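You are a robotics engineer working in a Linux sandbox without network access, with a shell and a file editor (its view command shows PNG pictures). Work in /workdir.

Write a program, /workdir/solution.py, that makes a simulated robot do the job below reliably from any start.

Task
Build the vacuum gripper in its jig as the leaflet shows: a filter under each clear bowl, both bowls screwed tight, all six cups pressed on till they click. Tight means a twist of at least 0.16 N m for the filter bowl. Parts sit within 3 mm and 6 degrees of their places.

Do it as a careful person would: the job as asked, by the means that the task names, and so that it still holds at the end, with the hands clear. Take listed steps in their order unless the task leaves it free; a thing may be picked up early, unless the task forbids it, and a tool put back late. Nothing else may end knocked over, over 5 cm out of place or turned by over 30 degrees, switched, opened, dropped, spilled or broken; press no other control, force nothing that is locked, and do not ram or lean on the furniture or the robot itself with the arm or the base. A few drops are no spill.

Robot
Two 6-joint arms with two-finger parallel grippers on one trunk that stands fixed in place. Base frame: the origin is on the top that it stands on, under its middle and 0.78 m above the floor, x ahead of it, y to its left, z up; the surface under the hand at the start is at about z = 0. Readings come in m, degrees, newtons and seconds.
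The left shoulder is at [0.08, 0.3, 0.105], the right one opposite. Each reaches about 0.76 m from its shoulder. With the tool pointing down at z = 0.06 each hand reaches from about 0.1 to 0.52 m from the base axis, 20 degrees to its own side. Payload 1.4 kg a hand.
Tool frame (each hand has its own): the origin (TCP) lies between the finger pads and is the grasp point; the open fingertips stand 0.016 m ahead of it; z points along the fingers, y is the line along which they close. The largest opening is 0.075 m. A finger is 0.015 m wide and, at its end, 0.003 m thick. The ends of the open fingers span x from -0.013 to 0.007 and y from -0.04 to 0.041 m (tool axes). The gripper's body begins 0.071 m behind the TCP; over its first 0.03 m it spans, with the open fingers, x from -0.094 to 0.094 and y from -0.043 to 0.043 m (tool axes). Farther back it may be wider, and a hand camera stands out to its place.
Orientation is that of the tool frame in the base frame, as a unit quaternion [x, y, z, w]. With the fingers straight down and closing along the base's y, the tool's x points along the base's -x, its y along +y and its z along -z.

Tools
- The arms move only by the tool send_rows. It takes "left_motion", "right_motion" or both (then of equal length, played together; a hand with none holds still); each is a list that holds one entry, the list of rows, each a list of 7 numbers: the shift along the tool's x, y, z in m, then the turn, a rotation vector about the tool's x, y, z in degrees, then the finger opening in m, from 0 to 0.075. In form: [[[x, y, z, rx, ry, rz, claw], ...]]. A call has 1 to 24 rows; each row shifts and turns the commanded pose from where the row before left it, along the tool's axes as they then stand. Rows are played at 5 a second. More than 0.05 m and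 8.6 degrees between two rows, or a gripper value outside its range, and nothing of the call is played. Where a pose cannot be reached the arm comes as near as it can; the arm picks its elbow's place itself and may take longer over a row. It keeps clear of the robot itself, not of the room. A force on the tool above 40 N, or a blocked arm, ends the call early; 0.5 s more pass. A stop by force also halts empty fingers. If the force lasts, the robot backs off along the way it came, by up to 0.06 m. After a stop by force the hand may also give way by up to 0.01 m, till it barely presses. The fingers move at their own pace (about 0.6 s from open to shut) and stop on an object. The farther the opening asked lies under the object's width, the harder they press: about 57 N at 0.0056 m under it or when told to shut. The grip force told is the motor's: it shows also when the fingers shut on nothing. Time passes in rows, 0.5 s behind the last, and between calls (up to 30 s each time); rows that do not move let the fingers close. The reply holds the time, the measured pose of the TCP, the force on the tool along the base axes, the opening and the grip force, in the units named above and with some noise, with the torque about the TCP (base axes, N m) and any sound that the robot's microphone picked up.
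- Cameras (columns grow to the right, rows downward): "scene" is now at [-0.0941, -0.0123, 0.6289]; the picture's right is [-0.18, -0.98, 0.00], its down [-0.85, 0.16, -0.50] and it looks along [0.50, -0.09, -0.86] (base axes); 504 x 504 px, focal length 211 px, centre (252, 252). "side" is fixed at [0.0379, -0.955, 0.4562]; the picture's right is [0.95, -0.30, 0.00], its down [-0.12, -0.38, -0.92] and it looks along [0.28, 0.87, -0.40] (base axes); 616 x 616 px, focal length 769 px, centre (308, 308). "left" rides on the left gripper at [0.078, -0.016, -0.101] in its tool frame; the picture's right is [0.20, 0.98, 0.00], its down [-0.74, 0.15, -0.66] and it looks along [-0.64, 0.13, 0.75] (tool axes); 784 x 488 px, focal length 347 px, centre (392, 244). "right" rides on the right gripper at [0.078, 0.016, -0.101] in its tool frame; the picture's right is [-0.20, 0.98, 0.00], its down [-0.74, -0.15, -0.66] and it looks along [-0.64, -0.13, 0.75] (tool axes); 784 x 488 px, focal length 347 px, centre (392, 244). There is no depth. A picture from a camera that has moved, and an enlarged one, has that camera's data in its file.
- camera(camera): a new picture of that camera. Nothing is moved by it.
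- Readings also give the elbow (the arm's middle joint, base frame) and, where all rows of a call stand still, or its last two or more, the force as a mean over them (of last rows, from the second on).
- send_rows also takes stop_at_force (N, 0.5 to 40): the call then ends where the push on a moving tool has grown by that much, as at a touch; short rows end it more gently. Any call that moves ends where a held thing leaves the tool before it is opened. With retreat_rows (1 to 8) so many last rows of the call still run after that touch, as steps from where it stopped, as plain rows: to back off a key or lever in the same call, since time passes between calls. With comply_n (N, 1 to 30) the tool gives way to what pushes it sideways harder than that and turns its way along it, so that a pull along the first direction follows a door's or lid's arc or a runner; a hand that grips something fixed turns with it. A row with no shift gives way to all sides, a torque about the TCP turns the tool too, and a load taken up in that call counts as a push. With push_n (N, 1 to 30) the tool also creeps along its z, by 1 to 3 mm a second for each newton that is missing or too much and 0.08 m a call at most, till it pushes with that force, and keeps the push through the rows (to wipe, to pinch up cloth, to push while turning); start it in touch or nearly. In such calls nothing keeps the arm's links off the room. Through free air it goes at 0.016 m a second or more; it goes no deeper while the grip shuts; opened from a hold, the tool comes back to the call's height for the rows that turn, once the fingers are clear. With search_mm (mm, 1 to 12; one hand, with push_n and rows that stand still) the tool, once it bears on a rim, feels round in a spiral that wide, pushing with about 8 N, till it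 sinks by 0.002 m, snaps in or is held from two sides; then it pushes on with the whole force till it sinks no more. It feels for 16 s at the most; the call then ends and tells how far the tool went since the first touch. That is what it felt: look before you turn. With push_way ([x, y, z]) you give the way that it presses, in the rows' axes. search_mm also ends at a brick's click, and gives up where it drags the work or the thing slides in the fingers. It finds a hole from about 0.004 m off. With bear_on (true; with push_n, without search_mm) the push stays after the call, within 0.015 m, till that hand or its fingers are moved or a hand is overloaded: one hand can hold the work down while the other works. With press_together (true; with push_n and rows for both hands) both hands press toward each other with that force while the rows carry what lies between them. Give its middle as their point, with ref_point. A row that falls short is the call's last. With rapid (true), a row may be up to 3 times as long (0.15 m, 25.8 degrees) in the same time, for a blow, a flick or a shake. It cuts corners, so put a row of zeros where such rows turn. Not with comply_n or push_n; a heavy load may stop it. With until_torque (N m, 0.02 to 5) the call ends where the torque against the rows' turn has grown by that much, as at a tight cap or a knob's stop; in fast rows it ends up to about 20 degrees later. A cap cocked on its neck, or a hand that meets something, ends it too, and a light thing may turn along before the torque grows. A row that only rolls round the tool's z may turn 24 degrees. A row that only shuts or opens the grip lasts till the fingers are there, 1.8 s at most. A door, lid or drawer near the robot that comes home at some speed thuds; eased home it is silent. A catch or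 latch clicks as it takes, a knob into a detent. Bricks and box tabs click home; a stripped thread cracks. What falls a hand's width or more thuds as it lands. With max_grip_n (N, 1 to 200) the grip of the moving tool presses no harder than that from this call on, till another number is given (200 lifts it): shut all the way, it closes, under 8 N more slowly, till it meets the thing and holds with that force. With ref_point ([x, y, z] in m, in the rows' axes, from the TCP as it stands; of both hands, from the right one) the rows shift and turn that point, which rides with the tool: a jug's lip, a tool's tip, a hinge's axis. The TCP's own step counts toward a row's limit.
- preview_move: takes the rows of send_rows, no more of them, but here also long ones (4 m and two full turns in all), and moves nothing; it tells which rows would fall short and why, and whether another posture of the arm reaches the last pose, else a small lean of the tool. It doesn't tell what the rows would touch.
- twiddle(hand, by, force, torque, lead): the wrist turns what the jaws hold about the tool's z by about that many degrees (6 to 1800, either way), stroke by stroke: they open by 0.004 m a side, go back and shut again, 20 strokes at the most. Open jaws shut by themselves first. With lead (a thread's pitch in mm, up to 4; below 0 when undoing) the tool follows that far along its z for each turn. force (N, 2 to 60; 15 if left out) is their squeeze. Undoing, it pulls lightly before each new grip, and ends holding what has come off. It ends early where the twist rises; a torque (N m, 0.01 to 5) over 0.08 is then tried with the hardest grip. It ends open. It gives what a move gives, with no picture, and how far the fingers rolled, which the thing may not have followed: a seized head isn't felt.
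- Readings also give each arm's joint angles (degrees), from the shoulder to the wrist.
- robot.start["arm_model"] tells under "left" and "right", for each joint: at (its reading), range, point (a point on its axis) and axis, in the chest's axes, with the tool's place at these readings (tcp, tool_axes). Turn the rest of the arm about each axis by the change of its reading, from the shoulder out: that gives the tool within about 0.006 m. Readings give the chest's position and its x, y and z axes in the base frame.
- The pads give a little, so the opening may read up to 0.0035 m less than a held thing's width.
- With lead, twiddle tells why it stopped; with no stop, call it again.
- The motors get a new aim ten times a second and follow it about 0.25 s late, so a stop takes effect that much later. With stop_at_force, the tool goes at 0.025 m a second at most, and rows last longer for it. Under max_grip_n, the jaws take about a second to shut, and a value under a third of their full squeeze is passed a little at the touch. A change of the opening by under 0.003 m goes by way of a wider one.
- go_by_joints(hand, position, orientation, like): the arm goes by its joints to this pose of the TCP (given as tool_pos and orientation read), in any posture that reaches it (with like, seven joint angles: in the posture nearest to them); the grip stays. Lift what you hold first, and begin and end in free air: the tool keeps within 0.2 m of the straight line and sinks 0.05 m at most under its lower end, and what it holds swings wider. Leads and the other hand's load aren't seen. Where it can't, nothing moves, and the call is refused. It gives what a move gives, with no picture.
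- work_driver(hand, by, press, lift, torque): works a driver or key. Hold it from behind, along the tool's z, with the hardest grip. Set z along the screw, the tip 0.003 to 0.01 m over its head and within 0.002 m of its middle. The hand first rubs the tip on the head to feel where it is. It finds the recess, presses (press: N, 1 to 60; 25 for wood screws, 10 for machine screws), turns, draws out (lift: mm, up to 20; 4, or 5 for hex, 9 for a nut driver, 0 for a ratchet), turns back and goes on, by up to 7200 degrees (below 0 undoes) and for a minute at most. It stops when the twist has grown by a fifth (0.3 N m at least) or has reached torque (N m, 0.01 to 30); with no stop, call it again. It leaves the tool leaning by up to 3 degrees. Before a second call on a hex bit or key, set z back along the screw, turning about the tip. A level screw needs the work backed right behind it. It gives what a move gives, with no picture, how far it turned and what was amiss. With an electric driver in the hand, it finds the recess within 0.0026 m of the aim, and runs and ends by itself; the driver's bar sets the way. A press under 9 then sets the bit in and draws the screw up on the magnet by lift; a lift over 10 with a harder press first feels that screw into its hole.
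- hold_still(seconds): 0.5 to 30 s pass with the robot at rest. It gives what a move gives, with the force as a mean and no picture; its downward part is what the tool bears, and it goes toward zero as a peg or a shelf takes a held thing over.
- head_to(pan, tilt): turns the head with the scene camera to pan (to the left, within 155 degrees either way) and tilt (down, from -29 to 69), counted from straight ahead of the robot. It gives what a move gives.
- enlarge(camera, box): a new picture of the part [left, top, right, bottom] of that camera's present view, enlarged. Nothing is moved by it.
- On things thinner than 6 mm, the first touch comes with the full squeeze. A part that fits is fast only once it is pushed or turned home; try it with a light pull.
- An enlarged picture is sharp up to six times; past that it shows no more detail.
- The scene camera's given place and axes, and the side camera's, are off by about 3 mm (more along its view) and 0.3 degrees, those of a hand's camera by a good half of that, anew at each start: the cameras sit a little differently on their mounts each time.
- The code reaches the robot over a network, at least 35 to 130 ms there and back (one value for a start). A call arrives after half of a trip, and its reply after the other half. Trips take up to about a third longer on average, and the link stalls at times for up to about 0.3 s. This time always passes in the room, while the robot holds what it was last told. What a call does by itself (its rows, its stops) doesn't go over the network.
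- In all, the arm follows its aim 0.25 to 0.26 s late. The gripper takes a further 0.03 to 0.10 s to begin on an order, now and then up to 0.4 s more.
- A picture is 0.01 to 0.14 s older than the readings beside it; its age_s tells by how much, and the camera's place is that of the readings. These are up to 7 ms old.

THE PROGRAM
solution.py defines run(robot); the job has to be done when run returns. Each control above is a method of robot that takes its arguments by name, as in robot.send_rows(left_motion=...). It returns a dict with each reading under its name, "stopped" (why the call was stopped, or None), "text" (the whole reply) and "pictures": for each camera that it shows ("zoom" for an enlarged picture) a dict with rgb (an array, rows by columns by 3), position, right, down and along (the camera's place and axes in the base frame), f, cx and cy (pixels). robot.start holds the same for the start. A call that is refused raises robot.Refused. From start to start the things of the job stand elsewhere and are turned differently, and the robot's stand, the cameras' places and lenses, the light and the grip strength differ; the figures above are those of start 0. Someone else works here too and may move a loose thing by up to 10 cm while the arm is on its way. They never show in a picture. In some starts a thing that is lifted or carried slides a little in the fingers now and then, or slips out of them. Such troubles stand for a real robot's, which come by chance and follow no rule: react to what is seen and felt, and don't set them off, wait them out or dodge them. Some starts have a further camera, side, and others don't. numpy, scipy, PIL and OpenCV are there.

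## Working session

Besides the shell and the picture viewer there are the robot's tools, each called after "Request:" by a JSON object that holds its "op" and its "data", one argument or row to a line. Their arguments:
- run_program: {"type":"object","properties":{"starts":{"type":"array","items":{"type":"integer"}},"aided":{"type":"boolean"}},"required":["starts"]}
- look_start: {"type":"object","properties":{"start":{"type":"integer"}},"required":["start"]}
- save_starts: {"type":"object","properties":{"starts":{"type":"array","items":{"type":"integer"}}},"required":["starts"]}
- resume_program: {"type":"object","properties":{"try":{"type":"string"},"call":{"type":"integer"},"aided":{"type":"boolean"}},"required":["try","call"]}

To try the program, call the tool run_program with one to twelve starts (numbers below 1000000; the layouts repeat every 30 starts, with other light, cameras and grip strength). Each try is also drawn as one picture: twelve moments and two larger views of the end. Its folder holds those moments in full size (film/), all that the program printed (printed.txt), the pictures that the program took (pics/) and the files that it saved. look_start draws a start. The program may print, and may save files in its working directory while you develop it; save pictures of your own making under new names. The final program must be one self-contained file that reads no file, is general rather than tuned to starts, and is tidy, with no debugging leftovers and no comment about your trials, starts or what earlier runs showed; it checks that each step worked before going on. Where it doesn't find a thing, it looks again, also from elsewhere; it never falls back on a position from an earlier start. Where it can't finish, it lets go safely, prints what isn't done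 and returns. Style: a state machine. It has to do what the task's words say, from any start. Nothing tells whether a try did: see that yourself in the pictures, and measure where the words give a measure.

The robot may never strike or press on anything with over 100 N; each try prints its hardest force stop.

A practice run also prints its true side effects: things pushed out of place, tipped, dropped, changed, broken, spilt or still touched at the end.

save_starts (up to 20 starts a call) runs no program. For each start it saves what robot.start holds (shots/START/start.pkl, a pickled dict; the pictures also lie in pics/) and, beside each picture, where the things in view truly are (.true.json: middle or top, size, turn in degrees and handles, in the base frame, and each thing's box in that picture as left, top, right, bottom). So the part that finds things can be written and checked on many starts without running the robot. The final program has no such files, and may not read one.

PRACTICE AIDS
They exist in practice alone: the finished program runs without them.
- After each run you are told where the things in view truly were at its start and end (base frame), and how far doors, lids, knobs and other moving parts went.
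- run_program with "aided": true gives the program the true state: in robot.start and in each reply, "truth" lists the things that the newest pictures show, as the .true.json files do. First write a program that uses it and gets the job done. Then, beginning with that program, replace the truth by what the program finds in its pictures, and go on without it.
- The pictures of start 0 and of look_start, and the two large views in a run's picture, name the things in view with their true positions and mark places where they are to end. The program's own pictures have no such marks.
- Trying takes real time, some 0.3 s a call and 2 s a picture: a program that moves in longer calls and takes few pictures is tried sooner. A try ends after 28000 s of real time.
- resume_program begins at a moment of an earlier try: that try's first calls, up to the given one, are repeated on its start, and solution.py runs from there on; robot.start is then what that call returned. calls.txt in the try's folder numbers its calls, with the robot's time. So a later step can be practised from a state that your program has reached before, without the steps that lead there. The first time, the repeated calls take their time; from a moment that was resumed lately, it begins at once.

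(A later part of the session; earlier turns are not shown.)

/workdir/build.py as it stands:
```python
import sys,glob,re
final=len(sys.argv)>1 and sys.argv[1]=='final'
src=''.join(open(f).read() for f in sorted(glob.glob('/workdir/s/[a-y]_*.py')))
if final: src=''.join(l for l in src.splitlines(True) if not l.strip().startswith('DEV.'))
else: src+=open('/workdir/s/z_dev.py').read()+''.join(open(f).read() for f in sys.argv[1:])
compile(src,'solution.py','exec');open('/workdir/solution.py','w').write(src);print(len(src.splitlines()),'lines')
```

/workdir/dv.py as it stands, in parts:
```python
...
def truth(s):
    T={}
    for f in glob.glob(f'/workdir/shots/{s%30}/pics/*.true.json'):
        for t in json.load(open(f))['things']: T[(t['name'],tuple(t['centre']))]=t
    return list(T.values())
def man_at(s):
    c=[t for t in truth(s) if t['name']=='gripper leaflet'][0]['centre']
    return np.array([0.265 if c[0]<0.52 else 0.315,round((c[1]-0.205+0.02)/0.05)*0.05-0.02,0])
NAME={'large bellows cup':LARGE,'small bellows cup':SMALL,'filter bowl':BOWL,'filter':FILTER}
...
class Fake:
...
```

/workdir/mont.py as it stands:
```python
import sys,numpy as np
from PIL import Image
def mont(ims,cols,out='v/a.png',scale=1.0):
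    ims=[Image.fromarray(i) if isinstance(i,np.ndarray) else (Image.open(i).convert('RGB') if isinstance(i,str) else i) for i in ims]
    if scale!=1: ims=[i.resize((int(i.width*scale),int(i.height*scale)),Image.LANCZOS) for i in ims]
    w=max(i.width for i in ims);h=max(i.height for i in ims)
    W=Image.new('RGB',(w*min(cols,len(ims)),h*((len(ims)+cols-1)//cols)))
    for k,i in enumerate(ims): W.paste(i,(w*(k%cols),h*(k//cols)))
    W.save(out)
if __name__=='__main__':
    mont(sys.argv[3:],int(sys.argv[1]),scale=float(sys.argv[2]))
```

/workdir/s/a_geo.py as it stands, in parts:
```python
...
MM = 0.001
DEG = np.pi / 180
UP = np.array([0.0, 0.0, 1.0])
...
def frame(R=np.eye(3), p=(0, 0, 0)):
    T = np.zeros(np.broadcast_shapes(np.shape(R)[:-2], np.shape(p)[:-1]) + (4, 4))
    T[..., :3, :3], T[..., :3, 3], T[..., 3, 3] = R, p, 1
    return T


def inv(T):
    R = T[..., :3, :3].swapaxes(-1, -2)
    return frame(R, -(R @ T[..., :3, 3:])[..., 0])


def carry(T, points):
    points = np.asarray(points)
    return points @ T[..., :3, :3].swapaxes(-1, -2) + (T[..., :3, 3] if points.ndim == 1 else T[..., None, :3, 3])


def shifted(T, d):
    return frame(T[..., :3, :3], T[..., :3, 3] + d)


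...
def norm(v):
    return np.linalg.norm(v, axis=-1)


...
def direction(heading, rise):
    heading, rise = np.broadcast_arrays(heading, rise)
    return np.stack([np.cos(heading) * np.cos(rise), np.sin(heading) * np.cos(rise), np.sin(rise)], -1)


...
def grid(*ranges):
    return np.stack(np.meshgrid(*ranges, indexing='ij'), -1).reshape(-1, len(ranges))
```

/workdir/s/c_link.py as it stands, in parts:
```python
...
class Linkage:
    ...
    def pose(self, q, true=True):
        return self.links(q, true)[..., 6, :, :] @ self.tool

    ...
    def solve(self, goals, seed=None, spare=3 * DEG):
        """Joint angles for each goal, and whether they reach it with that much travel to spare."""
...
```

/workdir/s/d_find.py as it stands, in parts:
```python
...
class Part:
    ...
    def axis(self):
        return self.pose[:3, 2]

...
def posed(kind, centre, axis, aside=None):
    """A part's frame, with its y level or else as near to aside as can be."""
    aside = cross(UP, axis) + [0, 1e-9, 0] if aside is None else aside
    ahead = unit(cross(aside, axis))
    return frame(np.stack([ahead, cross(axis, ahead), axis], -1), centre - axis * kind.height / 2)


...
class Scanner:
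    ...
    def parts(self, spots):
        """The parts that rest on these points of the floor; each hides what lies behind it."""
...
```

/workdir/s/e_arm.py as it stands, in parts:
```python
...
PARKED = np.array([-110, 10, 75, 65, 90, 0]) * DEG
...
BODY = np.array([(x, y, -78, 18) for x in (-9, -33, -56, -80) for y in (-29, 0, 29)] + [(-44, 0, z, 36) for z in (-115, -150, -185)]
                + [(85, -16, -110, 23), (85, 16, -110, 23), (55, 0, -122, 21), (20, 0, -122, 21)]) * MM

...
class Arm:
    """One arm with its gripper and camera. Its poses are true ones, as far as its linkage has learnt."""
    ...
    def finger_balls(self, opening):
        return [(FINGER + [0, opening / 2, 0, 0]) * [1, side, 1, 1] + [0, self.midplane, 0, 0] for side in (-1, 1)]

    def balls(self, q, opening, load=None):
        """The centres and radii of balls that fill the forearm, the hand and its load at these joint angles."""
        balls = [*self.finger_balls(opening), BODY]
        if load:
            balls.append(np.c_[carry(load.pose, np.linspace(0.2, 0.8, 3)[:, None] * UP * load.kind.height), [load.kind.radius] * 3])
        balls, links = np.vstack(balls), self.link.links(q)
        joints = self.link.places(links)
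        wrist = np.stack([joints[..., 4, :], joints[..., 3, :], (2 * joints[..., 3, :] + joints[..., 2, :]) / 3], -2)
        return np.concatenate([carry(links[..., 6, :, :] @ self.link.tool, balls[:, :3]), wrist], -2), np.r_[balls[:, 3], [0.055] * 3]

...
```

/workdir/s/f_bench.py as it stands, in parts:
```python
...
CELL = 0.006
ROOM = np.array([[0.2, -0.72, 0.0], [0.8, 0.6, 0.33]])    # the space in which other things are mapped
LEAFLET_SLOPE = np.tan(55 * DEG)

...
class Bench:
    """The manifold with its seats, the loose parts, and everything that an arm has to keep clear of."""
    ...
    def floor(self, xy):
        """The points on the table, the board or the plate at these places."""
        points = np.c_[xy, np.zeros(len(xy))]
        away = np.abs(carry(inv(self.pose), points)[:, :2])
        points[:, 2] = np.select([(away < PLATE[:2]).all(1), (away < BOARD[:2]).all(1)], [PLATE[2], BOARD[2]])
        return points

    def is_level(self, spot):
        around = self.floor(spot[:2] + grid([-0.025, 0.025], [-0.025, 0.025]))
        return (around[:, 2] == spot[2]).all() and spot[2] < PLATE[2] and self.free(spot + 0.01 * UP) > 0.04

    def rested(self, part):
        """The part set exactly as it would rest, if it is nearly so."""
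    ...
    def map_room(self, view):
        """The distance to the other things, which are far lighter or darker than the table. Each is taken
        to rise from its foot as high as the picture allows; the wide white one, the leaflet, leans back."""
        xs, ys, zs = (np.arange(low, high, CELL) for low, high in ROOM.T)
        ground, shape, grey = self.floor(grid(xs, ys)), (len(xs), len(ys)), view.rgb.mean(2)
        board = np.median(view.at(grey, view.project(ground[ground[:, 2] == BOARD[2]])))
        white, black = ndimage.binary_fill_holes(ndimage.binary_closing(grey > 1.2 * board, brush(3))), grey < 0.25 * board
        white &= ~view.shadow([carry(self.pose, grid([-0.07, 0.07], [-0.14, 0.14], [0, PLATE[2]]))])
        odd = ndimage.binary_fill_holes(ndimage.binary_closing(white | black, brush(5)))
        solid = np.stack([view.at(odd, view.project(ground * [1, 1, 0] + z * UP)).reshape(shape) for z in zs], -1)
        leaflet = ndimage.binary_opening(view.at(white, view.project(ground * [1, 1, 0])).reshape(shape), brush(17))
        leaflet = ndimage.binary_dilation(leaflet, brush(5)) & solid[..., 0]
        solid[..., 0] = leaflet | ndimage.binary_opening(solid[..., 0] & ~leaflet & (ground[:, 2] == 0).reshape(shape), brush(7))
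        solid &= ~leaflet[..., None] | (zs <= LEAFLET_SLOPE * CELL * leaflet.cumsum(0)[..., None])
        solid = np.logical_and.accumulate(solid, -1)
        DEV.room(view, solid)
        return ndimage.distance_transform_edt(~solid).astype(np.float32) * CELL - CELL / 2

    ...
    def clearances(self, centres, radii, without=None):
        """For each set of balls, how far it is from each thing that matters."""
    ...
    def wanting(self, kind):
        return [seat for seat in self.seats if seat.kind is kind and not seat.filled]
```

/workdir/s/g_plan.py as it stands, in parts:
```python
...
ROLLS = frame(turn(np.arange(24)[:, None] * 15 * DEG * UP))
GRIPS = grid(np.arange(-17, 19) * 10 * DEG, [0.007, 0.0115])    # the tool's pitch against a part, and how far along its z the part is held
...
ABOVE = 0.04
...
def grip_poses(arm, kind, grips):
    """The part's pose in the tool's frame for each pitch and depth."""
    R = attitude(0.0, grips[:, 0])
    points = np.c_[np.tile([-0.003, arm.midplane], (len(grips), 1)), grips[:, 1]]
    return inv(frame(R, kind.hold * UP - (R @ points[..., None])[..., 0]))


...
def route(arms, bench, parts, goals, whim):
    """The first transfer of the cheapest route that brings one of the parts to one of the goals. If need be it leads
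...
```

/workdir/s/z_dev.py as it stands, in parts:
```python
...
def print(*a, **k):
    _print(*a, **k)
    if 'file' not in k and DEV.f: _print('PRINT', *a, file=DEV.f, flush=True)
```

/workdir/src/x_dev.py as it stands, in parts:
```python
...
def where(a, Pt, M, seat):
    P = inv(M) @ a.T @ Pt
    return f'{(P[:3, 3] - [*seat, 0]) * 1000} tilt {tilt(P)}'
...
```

```bash
cd /workdir; python - <<'E'
p='s/f_bench.py';s=open(p).read()
s=s.replace("solid &= ~leaflet[..., None] | (zs <= LEAFLET_SLOPE * CELL * leaflet.cumsum(0)[..., None])","solid &= zs <= np.where(leaflet, LEAFLET_SLOPE * CELL * leaflet.cumsum(0), TALLEST)[..., None]")
s=s.replace("LEAFLET_SLOPE = np.tan(55 * DEG)","LEAFLET_SLOPE, TALLEST = np.tan(55 * DEG), 0.12")
open(p,'w').write(s)
E
cat > plan_test.py <<'E'
exec(open('/workdir/dv.py').read())
def world(s):
    r=Fake(s);arms=[Arm(r,h) for h in('left','right')];M=man_at(s)
    def room(self,view):
        xs,ys,zs=(np.arange(l,h,CELL) for l,h in ROOM.T);X,Y,Z=np.meshgrid(xs-M[0],ys-M[1],zs,indexing='ij')
        so=(abs(Y-.205)<.215)&(Z<(X-.132)*LEAFLET_SLOPE)|(abs(X-.256)<.035)&(abs(Y+.068)<.036)&(Z<.085)|(X>.27)&(abs(Y+.363)<.13)&(Z<.12)
        return ndimage.distance_transform_edt(~so).astype(np.float32)*CELL-CELL/2
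    Bench.map_room=room
    b=Bench(frame(p=M),None,arms)
    for t in truth(s):
        if t['name'] in NAME:
            k=NAME[t['name']];c=np.array(t['centre']);a=UP if t['tilt']<30 else direction(0.,k.lean)
            p=Part(k,posed(k,c,a));p.pose=b.rested(p)
            if all(norm(p.centre-o.centre)>.01 for o in b.parts): b.parts.append(p)
    b.rests=[x for x in b.floor(grid(np.arange(0.15,0.45,0.045),np.arange(-0.5,0.4,0.05))) if b.is_level(x) and all(norm(x-p.centre)>.04 for p in b.parts)]
    for a in arms:a.parked=True;a.q=PARKED
    return arms,b
if __name__=='__main__':
  for s in map(int,sys.argv[1:]):
    arms,b=world(s);t=time.time();out=[];n=len(b.parts)
    for i in range(25):
        todo=[x for x in b.seats if not x.filled]
        if not todo:break
        k=todo[0].kind;ps=[p for p in b.parts if p.kind is k]
        if not ps: out.append('none');todo[0].filled=True;continue
        tr=route(arms,b,ps,b.wanting(k),0)
        if not tr: out.append('FAIL '+k.name+str([p.centre-b.pose[:3,3] for p in ps]));todo[0].filled=True;b.parts.remove(ps[0]);continue
        out.append(f"{k.name[0]}{tr.arm.side[0].upper()}{tr.grip[0]/DEG:.0f}{'s' if tr.grip[1]>.01 else ''}:{tr.cost:.0f}"+('' if isinstance(tr.place,Seat) else '>' if tr.place.axis[2]>.9 else '_'))
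        b.parts.remove(tr.part)
        if isinstance(tr.place,Seat):tr.place.filled=True
        else:b.parts.append(tr.place)
        for a in arms:a.parked=a is not tr.arm
    print(s,n,'%.0fs'%(time.time()-t),' '.join(out),flush=True)
E
export OMP_NUM_THREADS=1 OPENBLAS_NUM_THREADS=1; (python plan_test.py $(seq 0 2 28) > /tmp/p0.txt 2>&1 &  python plan_test.py $(seq 1 2 29) > /tmp/p1.txt 2>&1; wait); sort -n /tmp/p0.txt /tmp/p1.txt
```

```text
0 10 6s fR10:7 fR20:7 bR10:6 bR10:6 sR20:6 sR10:7 lR10:6 lR20:6 lR30:7 lL20:7
1 10 6s fR10:7 fR10:7 bR10:6 bR10:6 sR10:6 sR30:7 lR10:6 lR20:6 lL20:7 lL40:7
2 10 6s fR0:8 fR10:7 bR10:6 bR30:7 sR10:6 sL20:7 lL10:6 lL20:6 lR10:7 lR30:6
3 10 6s fR10:7 fR20:7 bR10:6 bR10:6 sR20:6 sR10:7 lR10:6 lR20:6 lR30:6 lL20:7
4 10 20s fL20:8 fL30:9 bL20:6 bR20:7 sR20:6 sL20:8 lL10:6 lL20:6 lL20:6 lR90:21_ lR50:9
5 10 6s fR10:8 fR10:7 bR10:6 bR30:6 sR30:7 sR30:7 lR30:6 lR30:6 lL20:7 lR40:8
6 10 6s fR10:7 fR10:7 bR10:6 bR20:6 sR10:6 sR20:7 lR10:6 lR20:6 lL20:7 lL40:7
7 10 6s fR10:7 fR10:7 bR30:6 bR30:7 sR10:6 sR30:7 lR10:6 lL10:7 lL20:6 lR40:8
8 10 5s fR10:7 fR0:7 bR10:6 bR10:6 sR10:6 sR10:6 lR20:6 lR20:6 lR20:6 lR20:7
9 10 6s fR10:7 fR10:8 bR10:6 bR20:6 sR20:6 sR30:7 lR10:6 lL20:7 lL20:6 lR40:8
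10 10 6s fR10:7 fR10:7 bR10:6 bR20:7 sR10:6 sR20:6 lR10:6 lR20:6 lR20:7 lR30:7
11 10 6s fR10:7 fR10:7 bR10:6 bR10:6 sR20:6 sR10:6 lR10:6 lR20:6 lR20:6 lR30:7
12 10 6s fR10:7 fR10:7 bR10:6 bR10:6 sR20:6 sR10:7 lR10:6 lR20:6 lR20:6 lL20:7
13 10 6s fR10:7 fR20:8 bR10:6 bR20:6 sR10:6 sR30:7 lR10:6 lL20:7 lL20:6 lR40:8
14 10 6s fR10:7 fR20:7 bR10:6 bL20:7 sL20:6 sR10:7 lR10:6 lR20:6 lR30:7 lL20:7
15 10 14s fR10:7 fR10:7 bR10:6 bR10:6 sR30:6 FAIL small cup[array([ 0.15, -0.11,  0.01])] lR10:6 lL10:7 lL20:6 lR40:8
16 10 6s fR10:7 fR10:7 bR20:6 bR20:6 sR10:6 sR10:6 lR10:6 lR20:6 lR20:6 lR30:6
17 10 6s fR10:7 fR20:7 bR10:6 bR30:6 sR30:7 sR40:8 lR30:7 lL10:7 lL10:6 lR10s:10
18 9 5s fR20:8 fR20:10 bR20:6 bR30:7 sR20:6 sR20:6 lR20:6 lR20:6 lL20:7 none
19 10 19s fR10:7 fR10:7 bR20:6 bR30:6 sR20:7 sR100s:25_ sR50s:12 lR10:6 lR20:6 lR30:6 lL20:7
20 10 6s fR10:7 fR20:7 bR10:6 bR10:6 sR10:6 sR20:6 lR20:6 lR30:6 lL20:7 lR40:10
21 10 16s fR10:7 FAIL filter[array([ 0.16, -0.12,  0.01])] bR10:6 bR20:6 sR10:6 sR30:7 lR20:6 lR30:6 lL20:7 lR30:9
22 10 5s fR10:7 fR10:7 bR10:6 bR20:7 sR10:6 sR20:6 lR20:6 lR10:6 lR20:6 lR30:7
23 10 6s fR10:7 fR20:7 bR10:6 bR20:6 sR20:6 sR10:6 lR10:6 lR20:6 lR30:6 lL20:7
24 10 6s fR20:9 fR10:9 bR20:6 bR20:6 sR10:6 sR30:7 lR10:6 lL20:7 lL20:6 lR40:8
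25 10 5s fR20:8 fR10:7 bR20:6 bR30:7 sR10:6 sR20:6 lR20:6 lR20:6 lR20:6 lL20:7
26 10 6s fR10:7 fR10:7 bR10:6 bR20:6 sR20:6 sR10:7 lR20:6 lR10:6 lR20:7 lR30:7
27 10 17s fL10:7 fR20:8 bR10:6 bR20:6 sL20:7 sR90s:26_ sR50s:12 lR10:6 lL10:7 lL20:6 lL30:8
28 10 6s fR10:8 fR10:7 bR10:6 bR40:8 sR10:6 sR30:7 lR10:6 lL20:7 lL20:6 lR40:8
29 10 6s fR10:7 fR20:8 bR10:6 bR30:7 sR20:6 sR30:7 lR10:6 lL10:7 lL20:6 lL30:8
```

```bash
cd /workdir; cat > /tmp/t1.py <<'E'
__name__='x';exec(open('/workdir/plan_test.py').read())
for s in (15,21):
    arms,b=world(s);p=[p for p in b.parts if p.axis[2]<.5][0];print(s,b.pose[:3,3],p.centre,[ (o.kind.name[0],(o.centre-p.centre)[:2]/MM) for o in b.parts if 0<norm(o.centre-p.centre)<.12])
    a=arms[1];G=grip_poses(a,p.kind,GRIPS)
    for gi,g in enumerate(GRIPS):
        for r in (0,12):
            T=p.pose@ROLLS[r]@inv(G[gi])
            if T[2,2]>-.7 or g[1]<.01: continue
            q,ok=a.link.solve(T,spare=4*DEG);ok2=a.link.solve(shifted(T,ABOVE*UP),q,4*DEG)[1]
            if ok:
                c=b.clearances(*a.balls(q[None],2*p.kind.radius+.008),p)[0];print(round(g[0]/DEG),r,ok,ok2,q/DEG,[(int(i),round(float(x)*1000,1)) for i,x in enumerate(c) if x<.004])
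E
python /tmp/t1.py
```

```text
15 [ 0.27 -0.07  0.  ] [ 0.42 -0.18  0.01] [('b', array([-48.,  94.])), ('b', array([-25., -59.]))]
80 0 True True [16.08 43.12 70.02 73.59 88.06 15.97] [(0, -15.0)]
90 0 True True [17.27 32.79 85.12 59.22 90.89 17.25] [(0, -10.0)]
100 0 True True [18.69 23.72 98.6  45.34 94.13 18.24] [(0, -1.0)]
110 0 True True [ 20.34  15.81 111.04  31.44  97.81  18.84] [(9, -11.5)]
120 0 True True [ 22.24   9.2  122.73  17.06 101.89  18.92] [(3, 3.8), (9, -11.7)]
130 0 True True [ 24.35   4.34 133.73   1.58 106.33  18.31] [(1, 3.8), (3, -21.4), (10, -16.0)]
21 [ 0.32 -0.12  0.  ] [ 0.47 -0.24  0.01] [('l', array([ 0., 53.]))]
90 0 True True [ 6.81 46.71 62.79 70.49 90.    6.81] [(0, -10.0)]
100 0 True True [ 7.31 35.47 81.1  53.51 91.27  7.19] [(0, -7.0), (1, 3.4)]
110 0 True True [ 7.89 26.26 96.5  37.42 92.69  7.41] [(0, 0.4), (1, 2.5), (7, -12.9)]
120 0 True True [  8.55  18.71 110.24  21.33  94.26   7.41] [(1, 1.7), (9, -22.5)]
130 0 True True [  9.29  13.01 122.77   4.59  95.96   7.14] [(1, 1.0), (3, -16.6), (9, -14.0)]
```

```bash
cd /workdir; python - <<'E'
p='s/f_bench.py';s=open(p).read()
s=s.replace('''        solid = np.logical_and.accumulate(solid, -1)
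''','''        for level in range(len(zs)):
            solid[..., level] &= leaflet | ndimage.binary_opening(solid[..., level], np.ones((level // 2 + 1, 1)))
        solid = np.logical_and.accumulate(solid, -1)
''')
s=s.replace('''Each is taken
        to rise from its foot as high as the picture allows; the wide white one, the leaflet, leans back."""''','''Each is taken to rise
        from its foot as high as the picture allows for a thing half as deep as high; the wide white one, the leaflet, leans back."""''')
open(p,'w').write(s)
p='s/e_arm.py';s=open(p).read()
s=s.replace("[(85, -16, -110, 23), (85, 16, -110, 23), (55, 0, -122, 21), (20, 0, -122, 21)]","[(55, 0, -122, 21), (20, 0, -122, 21)]")
s=s.replace("balls = [*self.finger_balls(opening), BODY]","balls = [*self.finger_balls(opening), BODY, np.r_[carry(self.eye, -0.012 * UP), 0.022]]")
open(p,'w').write(s)
p='plan_test.py';s=open(p).read()
s=s.replace("(Z<.085)","(Z<.069)")
open(p,'w').write(s)
E
export OMP_NUM_THREADS=1 OPENBLAS_NUM_THREADS=1; (python plan_test.py 15 19 > /tmp/p0.txt 2>&1 &  python plan_test.py 21 27 > /tmp/p1.txt 2>&1; wait); sort -n /tmp/p0.txt /tmp/p1.txt; python build.py
```

```text
15 10 14s fR10:7 fR10:7 bR10:6 bR10:6 sR30:6 sR100s:27_ sR50s:12 lR10:6 lR30:7 lL10:7 lL10:6
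19 10 18s fR10:7 fR20:7 bR20:6 bR20:6 sR20:7 sR100s:25_ sR50s:12 lR10:6 lR20:6 lR30:6 lL20:7
21 10 16s fR10:7 FAIL filter[array([ 0.16, -0.12,  0.01])] bR10:6 bR20:6 sR10:6 sR30:7 lR20:6 lR30:6 lL20:7 lR30:8
27 10 17s fL10:7 fR10:8 bR10:6 bR20:6 sL20:7 sR90s:26_ sR50s:12 lR10:6 lL10:7 lL20:6 lL30:8
1525 lines
```

Request:
{"op": "run_program", "data": {
  "starts": [30]
}}

```text
start 30: the program ran to its end; ended at 967 s after 716 calls; force stops 0; side effects: none; picture: runs/014_start30/film.png
truly, at the start (base frame, m): filter middle [0.395, 0.058, 0.023], turned -29.0 degrees; filter middle [0.39, -0.496, 0.023], turned 119.0 degrees; filter bowl middle [0.289, 0.048, 0.031], turned 50.0 degrees; filter bowl middle [0.379, -0.441, 0.031], turned 47.0 degrees; large bellows cup middle [0.375, 0.225, 0.026], turned -90.0 degrees; small bellows cup middle [0.24, 0.152, 0.026], turned 124.0 degrees; large bellows cup middle [0.375, 0.145, 0.026], turned -90.0 degrees; large bellows cup middle [0.296, 0.145, 0.026], turned 81.0 degrees; small bellows cup middle [0.258, -0.286, 0.026], turned -168.0 degrees; large bellows cup middle [0.435, -0.362, 0.026], turned 119.0 degrees; gripper manifold middle [0.324, -0.12, 0.046], turned -90.0 degrees; letter m middle [0.561, -0.188, 0.03], turned -98.0 degrees; gripper kit board middle [0.315, -0.12, 0.016], turned -90.0 degrees; gripper leaflet middle [0.55, 0.085, 0.133], turned -90.0 degrees; letter a middle [0.64, -0.464, 0.072], turned -11.0 degrees; letter box middle [0.666, -0.483, 0.047], turned -102.0 degrees
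truly, at the end (base frame, m): filter middle [0.314, -0.067, 0.063], turned -58.0 degrees; filter middle [0.314, -0.174, 0.063], turned -166.0 degrees; filter bowl middle [0.315, -0.066, 0.061], turned -11.0 degrees; filter bowl middle [0.315, -0.174, 0.061], turned 107.0 degrees; large bellows cup middle [0.35, -0.012, 0.09], turned -134.0 degrees; small bellows cup middle [0.279, -0.12, 0.09], turned 75.0 degrees; large bellows cup middle [0.351, -0.228, 0.09], turned -97.0 degrees; large bellows cup middle [0.278, -0.012, 0.09], turned 50.0 degrees; small bellows cup middle [0.351, -0.12, 0.09], turned -83.0 degrees; large bellows cup middle [0.279, -0.228, 0.09], turned 145.0 degrees
choose: the left camera does not make out the manifold
choose: the left camera does not make out the manifold
The gripper is built.
```

```bash
cd /workdir; cp solution.py /tmp/sol_014.py; L=runs/014_start30/log.txt; wc -l $L; grep -v "^   \(lower\|turn\|travel\)" $L | cut -c1-200 | head -120
```

```text
549 runs/014_start30/log.txt
== locate left t=0.0 real=0 cpu=0
   located d001 [ 319.66 -119.68    0.04] [ 0.   -0.   -0.09] 260 0.57
== survey left t=14.4 real=8 cpu=1
   scan d003 l0.76 l0.75 l0.75 s0.69 f0.61 f0.46 f0.47 f0.48
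   scan d004 l0.75 l0.75 s0.69 f0.68 b0.68 f0.65 f0.63 b0.56 f0.56 b0.52 f0.49 f0.47 f0.46 f0.46
   scan d005 l0.78 s0.76 b0.63 b0.59 b0.56 f0.53 f0.50 f0.47 f0.48
   scan d006 l0.78 f0.73 b0.63 f0.52 f0.51 s0.51 f0.49
   part large cup 0.78 [ 440.89 -363.29   26.  ] [0. 0. 1.]
   part large cup 0.76 [379.58 147.15  26.  ] [0. 0. 1.]
   part small cup 0.76 [ 262.31 -286.69   26.  ] [0. 0. 1.]
   part large cup 0.75 [379.57 227.27  26.  ] [0. 0. 1.]
   part large cup 0.75 [300.68 146.51  26.  ] [0. 0. 1.]
   part filter 0.73 [ 395.46 -498.57   23.  ] [0. 0. 1.]
   part small cup 0.69 [243.83 153.91  26.  ] [0. 0. 1.]
   part filter 0.68 [399.84  59.36  23.  ] [0. 0. 1.]
   part bowl 0.68 [292.37  49.25  31.  ] [0. 0. 1.]
   part bowl 0.63 [ 383.87 -442.54   31.  ] [0. 0. 1.]
   rests 22
== choose left t=14.4 real=18 cpu=7
   chosen filter right cost 7.45 grip 10 7.0 [ 395.46 -498.57   23.  ] -> Seat [ 319.58 -173.69   48.53] [-0. -0.  1.]
   sight d007 [ 2.76  3.56 -0.92] [-0.37 -1.61  1.01] 331 0.66
   CREEP [-1.01  0.08  0.15] [-0.05  0.04  0.04]
   sight d008 [ 0.65 -1.74  0.02] [ 0.08 -0.21  0.02] 293 0.68
   CREEP [-1.64 -0.18  0.13] [-0.12  0.08  0.09]
   sight d009 [-0.4  -0.1   0.63] [-0.86 -0.17 -0.13] 222 0.6
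   CREEP [-1.84 -0.1  -0.27] [-0.09  0.09 -0.  ]
   sight d010 [ 2.39 -0.27  0.46] [ 0.37 -0.11 -0.2 ] 284 0.64
== fetch right t=39.8 real=29 cpu=9
   measure d011 filter score 0.86 hits 0.82 moved [-4.95  0.18  0.69] axis 0.82
   settle 1 [-0.2  -0.72  0.37]
   settle 3 [ 0.64 -0.29  1.33]
== mount right t=55.2 real=38 cpu=9
   CREEP [-0.71  0.38 -0.31] [0.01 0.04 0.05]
   measure d012 filter score 0.51 hits 0.81 moved [2.49 0.51 1.44] axis 0.25
   measure d013 filter score 0.5 hits 0.59 moved [2.61 0.13 1.57] axis 2.02
   CREEP [-0.71  0.38 -0.31] [0.01 0.03 0.05]
   sight d014 [ 0.49 -0.64 -0.2 ] [ 0.02 -0.15 -0.29] 440 0.62
   settle 2 [-0.17 -0.15 -0.01]
== release right t=74.0 real=57 cpu=10
   CREEP [-0.75  0.09 -0.05] [-0.05  0.07  0.01]
   measure d015 filter score 0.87 hits 0.73 moved [ 0.78  0.46 -0.71] axis 0.55
   sits [ 0.67  0.54 -0.71] 0.61
== choose right t=78.5 real=61 cpu=11
   chosen filter right cost 7.18 grip 20 7.0 [399.84  59.36  23.  ] -> Seat [319.74 -65.69  48.54] [-0. -0.  1.]
== fetch right t=78.5 real=62 cpu=11
   CREEP [-1.03  0.49 -0.19] [-0.01  0.09  0.04]
   measure d016 filter score 0.86 hits 0.74 moved [ 1.25  0.52 -0.35] axis 1.32
   settle 1 [-0.61 -0.4  -0.4 ]
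   settle 2 [-0.47  0.24  0.32]
== mount right t=91.7 real=70 cpu=12
   CREEP [-0.64  0.29 -0.13] [-0.    0.05 -0.03]
   measure d017 filter score 0.6 hits 0.84 moved [1.38 0.91 0.83] axis 0.69
   CREEP [-0.72  0.24 -0.1 ] [ 0.    0.05 -0.03]
   sight d018 [-1.92  0.75 -0.67] [0.18 0.08 0.21] 330 0.62
   settle 4 [-0.58  0.37  0.5 ]
== release right t=111.9 real=92 cpu=12
   CREEP [-0.64  0.33  0.05] [-0.06  0.09  0.03]
   measure d019 filter score 0.88 hits 0.76 moved [ 1.35  0.95 -0.92] axis 0.43
   sits [ 1.28  1.03 -0.92] 0.43
== choose right t=116.4 real=97 cpu=13
   chosen bowl right cost 5.99 grip 20 7.0 [ 383.87 -442.54   31.  ] -> Seat [ 319.58 -173.69   39.03] [-0. -0.  1.]
== fetch right t=116.4 real=97 cpu=13
   measure d020 bowl score 0.77 hits 0.78 moved [-2.11  0.67  3.98] axis 1.94
   settle 1 [ 0.34 -0.19  1.33]
   settle 1 [-0.   -0.49 -0.33]
== mount right t=128.7 real=106 cpu=14
   CREEP [-0.82  0.48 -0.17] [ 0.01  0.08 -0.02]
   measure d021 bowl score 0.69 hits 0.84 moved [ 1.08  0.95 -0.3 ] axis 1.37
   CREEP [-0.74  0.53 -0.2 ] [ 0.    0.08 -0.02]
   sight d022 [ 0.32 -0.17 -0.51] [-0.04  0.02 -0.2 ] 345 0.63
   settle 1 [0.11 0.49 1.36]
== release right t=145.0 real=127 cpu=15
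   CREEP [-0.77  0.16 -0.34] [0.   0.06 0.04]
   measure d023 bowl score 0.8 hits 0.82 moved [-0.01  0.13  3.77] axis 0.89
   sits [-0.28 -0.08  6.78] 0.86
== choose right t=149.5 real=131 cpu=15
== screw right t=149.5 real=131 cpu=15
   CREEP [-1.92 -0.5   0.02] [-0.12  0.07  0.01]
   sight d024 [ 0.29 -1.15  0.25] [ 0.05 -0.19 -0.04] 171 0.5
   CREEP [-1.92 -0.5   0.02] [-0.12  0.07  0.01]
   measure d025 bowl score 0.8 hits 0.87 moved [ 0.25 -0.78  5.05] axis 0.23
   sits [ 0.18 -0.72  8.05] 0.29
   settle 0 [0.42 1.31 1.04]
   settle 2 [0.17 0.37 1.55]
   settle 1 [ 0.17 -0.45  0.87]
   settle 1 [-0.33  0.14  0.55]
   settle 1 [-0.04  0.32  0.09]
   settle 2 [-0.87  0.21 -0.45]
   settle 1 [ 0.33  0.63 -0.68]
   CREEP [-0.12 -0.53 -0.29] [-0.04 -0.05  0.12]
   sight d026 [ 0.49  0.69 -0.28] [ 0.27 -0.03  0.14] 166 0.61
   CREEP [-0.12 -0.53 -0.29] [-0.04 -0.05  0.12]
   measure d027 bowl score 0.84 hits 0.85 moved [-0.18  0.21 -1.95] axis 0.42
   sits [-0.08  0.09  1.05] 0.52
== choose right t=269.3 real=275 cpu=17
   chosen bowl right cost 6.2 grip 20 7.0 [292.37  49.25  31.  ] -> Seat [319.74 -65.69  39.04] [-0. -0.  1.]
== fetch right t=269.3 real=275 cpu=17
   CREEP [-1.52 -0.43  0.14] [-0.08  0.04  0.07]
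   measure d028 bowl score 0.6 hits 0.71 moved [-0.61  0.43  1.59] axis 4.7
   settle 3 [-1.04 -0.28  1.19]
   settle 1 [-0.42  0.21  0.28]
== mount right t=286.2 real=285 cpu=17
   CREEP [-0.84  0.41 -0.35] [-0.04  0.04  0.03]
   measure d029 bowl score 0.66 hits 0.86 moved [0.37 0.66 0.39] axis 1.7
   CREEP [-0.84  0.41 -0.35] [-0.04  0.05  0.03]
   sight d030 [-0.56  0.47 -0.02] [-0.09 -0.01  0.22] 238 0.66
   settle 3 [-0.42 -0.4  -0.5 ]
== release right t=303.4 real=303 cpu=18
   CREEP [-0.71  0.14 -0.22] [-0.02  0.06  0.06]
   measure d031 bowl score 0.8 hits 0.79 moved [-0.32  0.35  3.53] axis 1.52
   sits [-0.88  0.18  6.54] 1.51
== choose right t=307.9 real=307 cpu=18
== screw right t=307.9 real=307 cpu=18
   CREEP [-1.91 -1.03 -0.22] [-0.16  0.02  0.03]
   sight d032 [ 1.31 -0.69 -0.03] [ 0.01 -0.03  0.05] 138 0.48
   CREEP [-1.91 -1.03 -0.22] [-0.16  0.02  0.03]
   measure d033 bowl score 0.81 hits 0.85 moved [ 0.39 -0.21  4.32] axis 0.44
   sits [ 0.25 -0.12  7.32] 0.45
   settle 1 [-0.82 -0.41  0.06]
   settle 1 [ 0.25 -0.74  0.7 ]
```

View /workdir/runs/014_start30/film.png

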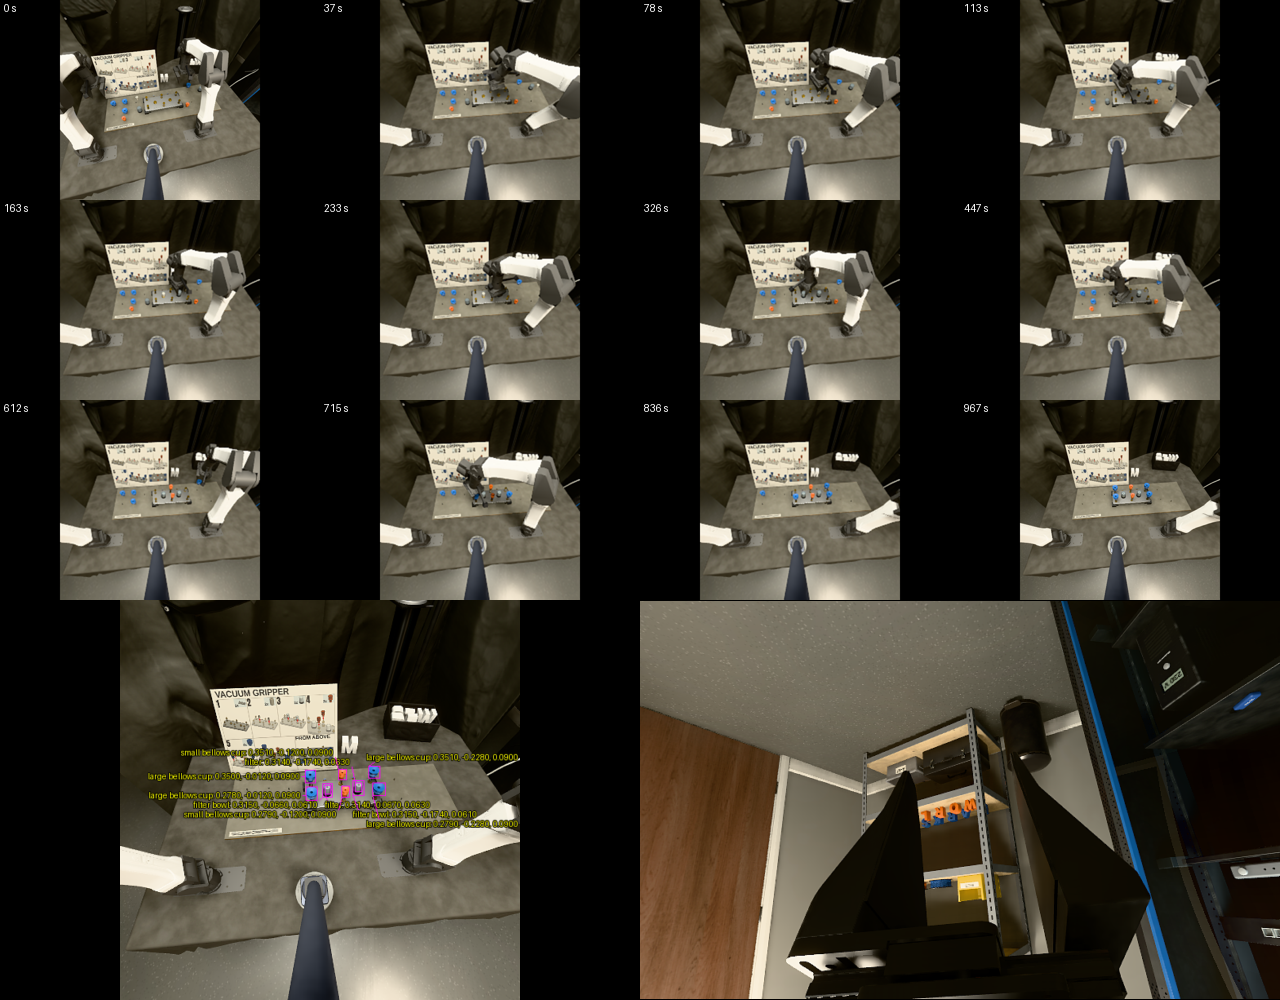

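```bash
cd /workdir; L=runs/014_start30/log.txt; grep -v "^   \(lower\|turn\|travel\|CREEP\|settle\|part\|scan\)" $L | cut -c1-150 | tail -n +62 | grep -v "^== \(fetch\|release\|press\|mount\)" | head -130
```

```text
   sits [ 0.25 -0.12  7.32] 0.45
   sight d034 [ 0.29  0.52 -0.62] [ 0.13 -0.09  0.18] 145 0.51
   measure d035 bowl score 0.82 hits 0.7 moved [ 0.2   0.09 -2.54] axis 0.35
   sits [ 0.15 -0.02  0.46] 0.46
== choose right t=458.6 real=456 cpu=20
   chosen small cup right cost 6.47 grip 20 7.0 [243.83 153.91  26.  ] -> Seat [ 283.66 -119.63   73.03] [-0. -0.  1.]
   measure d036 small cup score 0.78 hits 0.92 moved [-1.04  0.2   1.66] axis 1.08
   measure d037 small cup score 0.7 hits 0.85 moved [0.18 0.75 1.24] axis 1.73
   sight d038 [ 0.39  0.48 -0.14] [ 0.02 -0.15 -0.05] 318 0.63
   measure d039 small cup score 0.71 hits 0.85 moved [-0.03 -0.06 -0.01] axis 0.15
   sight d040 [ 0.75  0.14 -0.62] [-0.1  -0.17 -0.17] 283 0.61
   !! 501.1 None ['heard: snap']
   press 3 [ 283.44 -119.2    72.91] 
   press 5 [ 282.95 -118.67   72.78] 
   press 7 [ 283.16 -118.73   72.63] 
   press 9 [ 283.66 -119.46   72.47] 
   press 12 [ 282.63 -118.94   72.2 ] 
   press 15 [ 282.88 -119.42   71.92] 
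   measure d041 small cup score 0.89 hits 0.77 moved [ 1.33  0.33 -0.59] axis 1.42
   sits [ 0.94  0.19 -0.58] 1.52
== choose right t=514.5 real=513 cpu=23
   chosen small cup right cost 6.96 grip 10 7.0 [ 262.31 -286.69   26.  ] -> Seat [ 355.66 -119.74   73.04] [-0. -0.  1.]
   measure d042 small cup score 0.9 hits 0.78 moved [-0.28 -1.6   0.42] axis 0.45
   measure d043 small cup score 0.67 hits 0.72 moved [1.33 0.03 3.05] axis 0.39
   sight d044 [1.3  0.11 0.07] [-0.21  0.07 -0.33] 199 0.69
   measure d045 small cup score 0.68 hits 0.73 moved [-0.1  -0.01  0.11] axis 0.11
   sight d046 [ 0.7   0.14 -0.18] [-0.22  0.01 -0.18] 235 0.71
   measure d047 small cup score 0.68 hits 0.74 moved [-0.   -0.01 -0.02] axis 0.05
   sight d048 [ 0.39  0.65 -0.18] [-0.22 -0.04 -0.05] 232 0.71
   !! 586.1 None ['heard: snap']
   press 3 [ 357.46 -119.93   71.51] 
   press 5 [ 357.36 -119.86   71.25] 
   press 7 [ 357.59 -119.92   71.14] 
   press 9 [ 357.85 -120.51   70.84] 
   press 12 [ 357.34 -120.01   70.57] 
   press 15 [ 358.06 -120.79   70.43] 
   measure d049 small cup score 0.92 hits 0.71 moved [ 1.69  0.2  -0.85] axis 0.85
   sits [ 1.52  0.01 -0.85] 0.74
== choose right t=599.6 real=607 cpu=26
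   chosen large cup right cost 5.95 grip 20 7.0 [ 440.89 -363.29   26.  ] -> Seat [ 283.49 -227.63   73.03] [-0. -0.  1.]
   measure d050 large cup score 0.91 hits 0.72 moved [-1.19 -1.31  1.79] axis 0.91
   measure d051 large cup score 0.78 hits 0.87 moved [4.24 0.94 3.25] axis 1.66
   sight d052 [ 0.37 -0.14 -0.24] [ 0.13 -0.15 -0.39] 186 0.61
   measure d053 large cup score 0.77 hits 0.86 moved [-0.28 -0.01  0.21] axis 0.12
   sight d054 [ 0.36  0.74 -0.86] [ 0.21 -0.25 -0.09] 140 0.53
   measure d055 large cup score 0.77 hits 0.86 moved [-0.    0.03 -0.01] axis 0.11
   sight d056 [ 0.3  -0.14 -0.88] [ 0.23 -0.26 -0.2 ] 147 0.58
   !! 670.0 None ['heard: snap']
   press 3 [ 283.23 -227.54   73.28] 
   press 5 [ 283.07 -227.35   72.88] 
   press 7 [ 282.95 -227.59   72.8 ] 
   press 9 [ 282.98 -227.67   72.67] 
   press 12 [ 282.77 -227.75   72.54] 
   press 15 [ 282.69 -228.11   71.55] 
   measure d057 large cup score 0.88 hits 0.88 moved [ 0.48 -0.41 -0.27] axis 0.75
   sits [ 0.69 -0.47 -0.27] 0.61
== choose right t=683.4 real=714 cpu=29
   chosen large cup right cost 6.26 grip 20 7.0 [300.68 146.51  26.  ] -> Seat [283.82 -11.63  73.04] [-0. -0.  1.]
   measure d058 large cup score 0.88 hits 0.76 moved [-0.35  0.98  1.46] axis 1.49
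   measure d059 large cup score 0.75 hits 0.87 moved [-0.8   0.01  1.78] axis 0.83
   sight d060 [-0.34 -0.12 -0.5 ] [-0.23 -0.21  0.11] 185 0.63
   measure d061 large cup score 0.76 hits 0.84 moved [ 0.03  0.02 -0.01] axis 0.05
   sight d062 [-0.68  0.02 -0.33] [-0.14 -0.23  0.16] 164 0.61
   !! 731.8 None ['heard: snap']
   press 3 [283.42 -11.02  72.5 ] 
   press 5 [283.71 -11.28  72.21] 
   press 7 [283.84 -11.31  71.73] 
   press 9 [283.44 -11.14  71.45] 
   press 12 [283.5  -11.35  71.25] 
   press 15 [283.43 -11.53  71.08] 
   measure d063 large cup score 0.92 hits 0.76 moved [ 0.46  0.51 -0.44] axis 1.58
   sits [ 0.03  0.32 -0.44] 1.72
== choose right t=745.2 real=779 cpu=32
   chosen large cup right cost 6.49 grip 30 7.0 [379.58 147.15  26.  ] -> Seat [ 355.49 -227.74   73.03] [-0. -0.  1.]
   measure d064 large cup score 0.73 hits 0.89 moved [-1.26  0.8   0.58] axis 0.59
   measure d065 large cup score 0.77 hits 0.74 moved [0.62 0.96 4.11] axis 1.34
   sight d066 [-0.39  0.35 -0.43] [ 0.11 -0.05 -0.03] 165 0.58
   measure d067 large cup score 0.76 hits 0.76 moved [-0.08 -0.    0.05] axis 0.06
   sight d068 [ 0.58 -0.69 -0.68] [ 0.16 -0.12 -0.13] 154 0.53
   measure d069 large cup score 0.78 hits 0.77 moved [-0.03 -0.01  0.02] axis 0.03
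   sight d070 [ 0.07 -0.59 -0.42] [ 0.19 -0.18 -0.2 ] 164 0.57
   !! 815.7 None ['heard: snap']
   press 3 [ 355.8  -228.35   72.78] 
   press 5 [ 355.51 -227.88   72.37] 
   press 7 [ 355.29 -227.61   72.19] 
   press 9 [ 355.69 -228.39   72.06] 
   press 12 [ 355.46 -228.15   71.79] 
   press 15 [ 355.11 -228.45   71.16] 
   measure d071 large cup score 0.9 hits 0.88 moved [ 0.33 -0.88  0.36] axis 0.96
   sits [ 0.6  -0.79  0.36] 0.78
== choose right t=829.4 real=857 cpu=36
   chosen large cup left cost 6.73 grip 20 7.0 [379.57 227.27  26.  ] -> Seat [355.82 -11.74  73.05] [-0. -0.  1.]
   sight d072 [ 6.91 -2.06 17.02] [-4.34  5.71 -3.46] 49 0.16
PRINT choose: the left camera does not make out the manifold
== recover left t=844.8 real=866 cpu=36
== survey left t=850.1 real=870 cpu=36
   rests 29
== choose left t=858.3 real=885 cpu=42
   chosen large cup left cost 7.13 grip 20 7.0 [379.52 227.33  26.  ] -> Seat [355.82 -11.74  73.05] [-0. -0.  1.]
   sight d077 [ 9.06 -3.59 13.33] [-2.15  2.03 -2.91] 40 0.12
PRINT choose: the left camera does not make out the manifold
== recover left t=872.5 real=893 cpu=42
== survey left t=877.1 real=896 cpu=42
   rests 29
== choose left t=885.2 real=909 cpu=48
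   chosen large cup left cost 8.7 grip 20 7.0 [379.64 227.7   26.  ] -> Seat [355.82 -11.74  73.05] [-0. -0.  1.]
   sight d082 [-5.32 -6.38  2.41] [-0.87 -2.25 -2.91] 124 0.37
   sight d083 [1.82 2.35 3.17] [-1.01 -0.94  0.26] 155 0.57
   sight d084 [1.73 2.49 1.92] [ 0.4   1.05 -0.07] 81 0.49
   sight d085 [-2.96 -2.12  1.27] [-0.87  0.32 -0.07] 78 0.4
   sight d086 [-0.24 -0.37 -1.08] [-0.04  0.41  0.21] 102 0.46
   measure d087 large cup score 0.86 hits 0.75 moved [ 0.09 -2.49  1.45] axis 1.39
   measure d088 large cup score 0.74 hits 0.87 moved [ 0.16 -0.78  0.34] axis 0.93
   sight d089 [ 0.57 -0.23  0.65] [-0.08 -0.12  0.19] 164 0.62
   !! 944.7 None ['heard: snap']
   press 3 [355.73 -12.33  72.73] 
   press 5 [355.81 -12.09  72.43] 
   press 7 [356.24 -11.56  72.26] 
   press 9 [355.5  -11.87  72.06] 
   press 12 [355.71 -11.58  71.65] 
   press 15 [356.08 -11.04  71.4 ] 
   measure d090 large cup score 0.92 hits 0.68 moved [ 0.33 -0.93 -0.59] axis 1.22
   sits [ 0.06 -0.69 -0.58] 1.3
== choose left t=958.1 real=972 cpu=51
== inspect left t=958.1 real=972 cpu=51
   measure d091 bowl score 0.71 hits 0.82 moved [-1.51  0.3   2.2 ] axis 0.76
   measure d092 bowl score 0.7 hits 0.83 moved [-1.58 -0.    1.51] axis 3.92
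   measure d093 small cup score 0.73 hits 0.93 moved [-0.03  0.03  0.54] axis 0.4
   measure d094 small cup score 0.71 hits 0.85 moved [-0.76 -0.06  1.02] axis 0.47
   measure d095 large cup score 0.75 hits 0.88 moved [ 1.53  0.62 -1.85] axis 0.4
```

```bash
cd /workdir; L=runs/014_start30/log.txt; grep "^   turn" $L | awk 'NR%4==0 || (NR>48 && NR<75)' | cut -c1-100 | head -48; grep "^   lower" $L | head -22 | cut -c1-130; grep "^   travel" $L | awk '{printf "%s/%s ", $3,$4}'; echo; grep "^   settle" $L | awk '{printf "%s ", $2}'
```

```text
   turn -60 7.05 [-0.21 -2.22  5.19] 0.08 0.81 0.0302
   turn -60 6.05 [ 0.23 -2.58  4.86] 0.09 0.88 0.0302
   turn -60 5.05 [-0.23 -1.71  4.31] 0.06 0.79 0.0302
   turn -60 4.05 [-0.31 -1.86  4.15] 0.07 0.61 0.0302
   turn -60 3.05 [-0.37 -1.73  3.17] 0.08 0.39 0.0302
   turn -60 2.05 [-0.56 -1.89  2.4 ] 0.38 1.28 0.0302
   turn -45 6.32 [ 0.78 -1.48  5.83] 0.05 0.19 0.031
   turn -45 5.32 [ 0.2  -1.19  4.89] 0.05 -0.4 0.031
   turn -45 4.32 [-0.05 -0.76  4.31] 0.09 -0.49 0.031
   turn -45 3.32 [ 0.4  -1.05  3.33] 0.05 -0.18 0.031
   turn -45 2.32 [ 0.25 -1.02  0.56] 0.05 -0.28 0.031
   turn -45 1.32 [ 0.   -0.96 -0.05] 0.25 1.22 0.031
   turn 131 1.29 [ 0.48 -0.49 -0.05] 0.34 1.77 0.0306
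   lower [-0.24 -0.08 13.62] [0.14 0.02] [ 0.11  0.11  1.48 -1.38  0.21  0.05]
   lower [1.89 0.23 9.58] [-0.21  0.13] [-0.16  0.05  1.12  0.75 -0.7   0.21]
   lower [1.89 0.34 9.35] [-0.2   0.01] [-0.02 -0.59  2.19 -1.31 -1.19  0.27]
   lower [1.84 0.38 6.26] [-0.32 -0.01] [ 0.03 -0.35  1.24  1.28 -1.76  0.41]
   lower [1.99 0.76 5.12] [-0.29 -0.15] [ 0.16  0.3   1.29  0.55 -1.32  0.35]
   lower [1.84 0.41 3.84] [-0.27 -0.12] [ 0.61  0.32  1.61  0.68 -0.05  0.51]
   lower [2.   0.64 2.11] [-0.32 -0.11] [ 0.71  0.3   1.45  1.12 -0.2   0.87]
   lower [ 1.8   0.88 -0.1 ] [-0.39 -0.12] [ 0.32  0.38  1.05  2.06 -0.63  0.56]
   lower [ 1.87  0.37 -1.48] [-0.29 -0.13] [ 0.23  0.65  1.26  2.4  -0.7  -0.08]
   lower [ 1.84  0.68 -1.6 ] [-0.31 -0.16] [ 0.56  0.82  1.97 -0.15 -0.67  0.73]
   lower [ 1.78  0.68 -1.66] [-0.39 -0.19] [ 0.71  1.47  2.2   0.27 -0.72  0.82]
   lower [ 1.03  0.39 12.8 ] [-0.02 -0.17] [ 2.14  0.14  0.88 -0.04  1.12  0.9 ]
   lower [ 1.32  1.22 11.61] [-0.27 -0.23] [ 1.31  0.31  1.26 -0.05  1.22  1.3 ]
   lower [1.4  1.19 9.91] [-0.12 -0.36] [ 0.8   0.41  1.45  1.02  0.73 -0.06]
   lower [1.47 0.94 8.  ] [-0.13 -0.39] [1.97 0.46 1.11 2.9  1.71 0.53]
   lower [1.14 1.56 6.19] [-0.   -0.21] [1.51 0.13 1.67 1.92 1.99 0.57]
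   lower [1.32 1.43 4.65] [-0.07 -0.32] [ 1.88 -0.73  1.64  0.29  2.11 -0.15]
   lower [1.14 1.62 4.43] [-0.14 -0.3 ] [ 1.33 -0.73  2.08 -0.38  1.82  0.06]
   lower [1.   1.57 1.36] [-0.26 -0.28] [ 0.89  0.4   1.08  3.16  1.23 -0.31]
   lower [1.42 1.29 1.16] [-0.24 -0.34] [ 0.06  0.69  1.23  1.85  1.67 -0.35]
   lower [ 1.19  1.17 -1.37] [-0.15 -0.28] [ 0.62  1.    1.41  3.9   1.52 -0.09]
   lower [ 1.33  1.33 -1.2 ] [-0.22 -0.36] [1.01 0.82 1.55 0.03 1.82 0.13]
44/54 41/59 45/45 30/30 26/33 8/24 18/48 8/8 15/44 3/33 16/43 14/35 3/43 16/49 12/21 9/26 16/40 9/30 14/38 4/30 13/19 4/18 12/19 4/38 14/44 43/81 72/72 46/46 82/82 35/56 37/60 41/41 35/35 37/37 27/56 4/28 19/67 
1 3 2 1 2 4 1 1 1 0 2 1 1 1 2 1 3 1 3 1 1 1 2 3 7 4 8 5 4 8 2 8 8 8 8 8 8 8 8 8 8 4 5 8 8 4 8 8 8 8 3 3 5 
```

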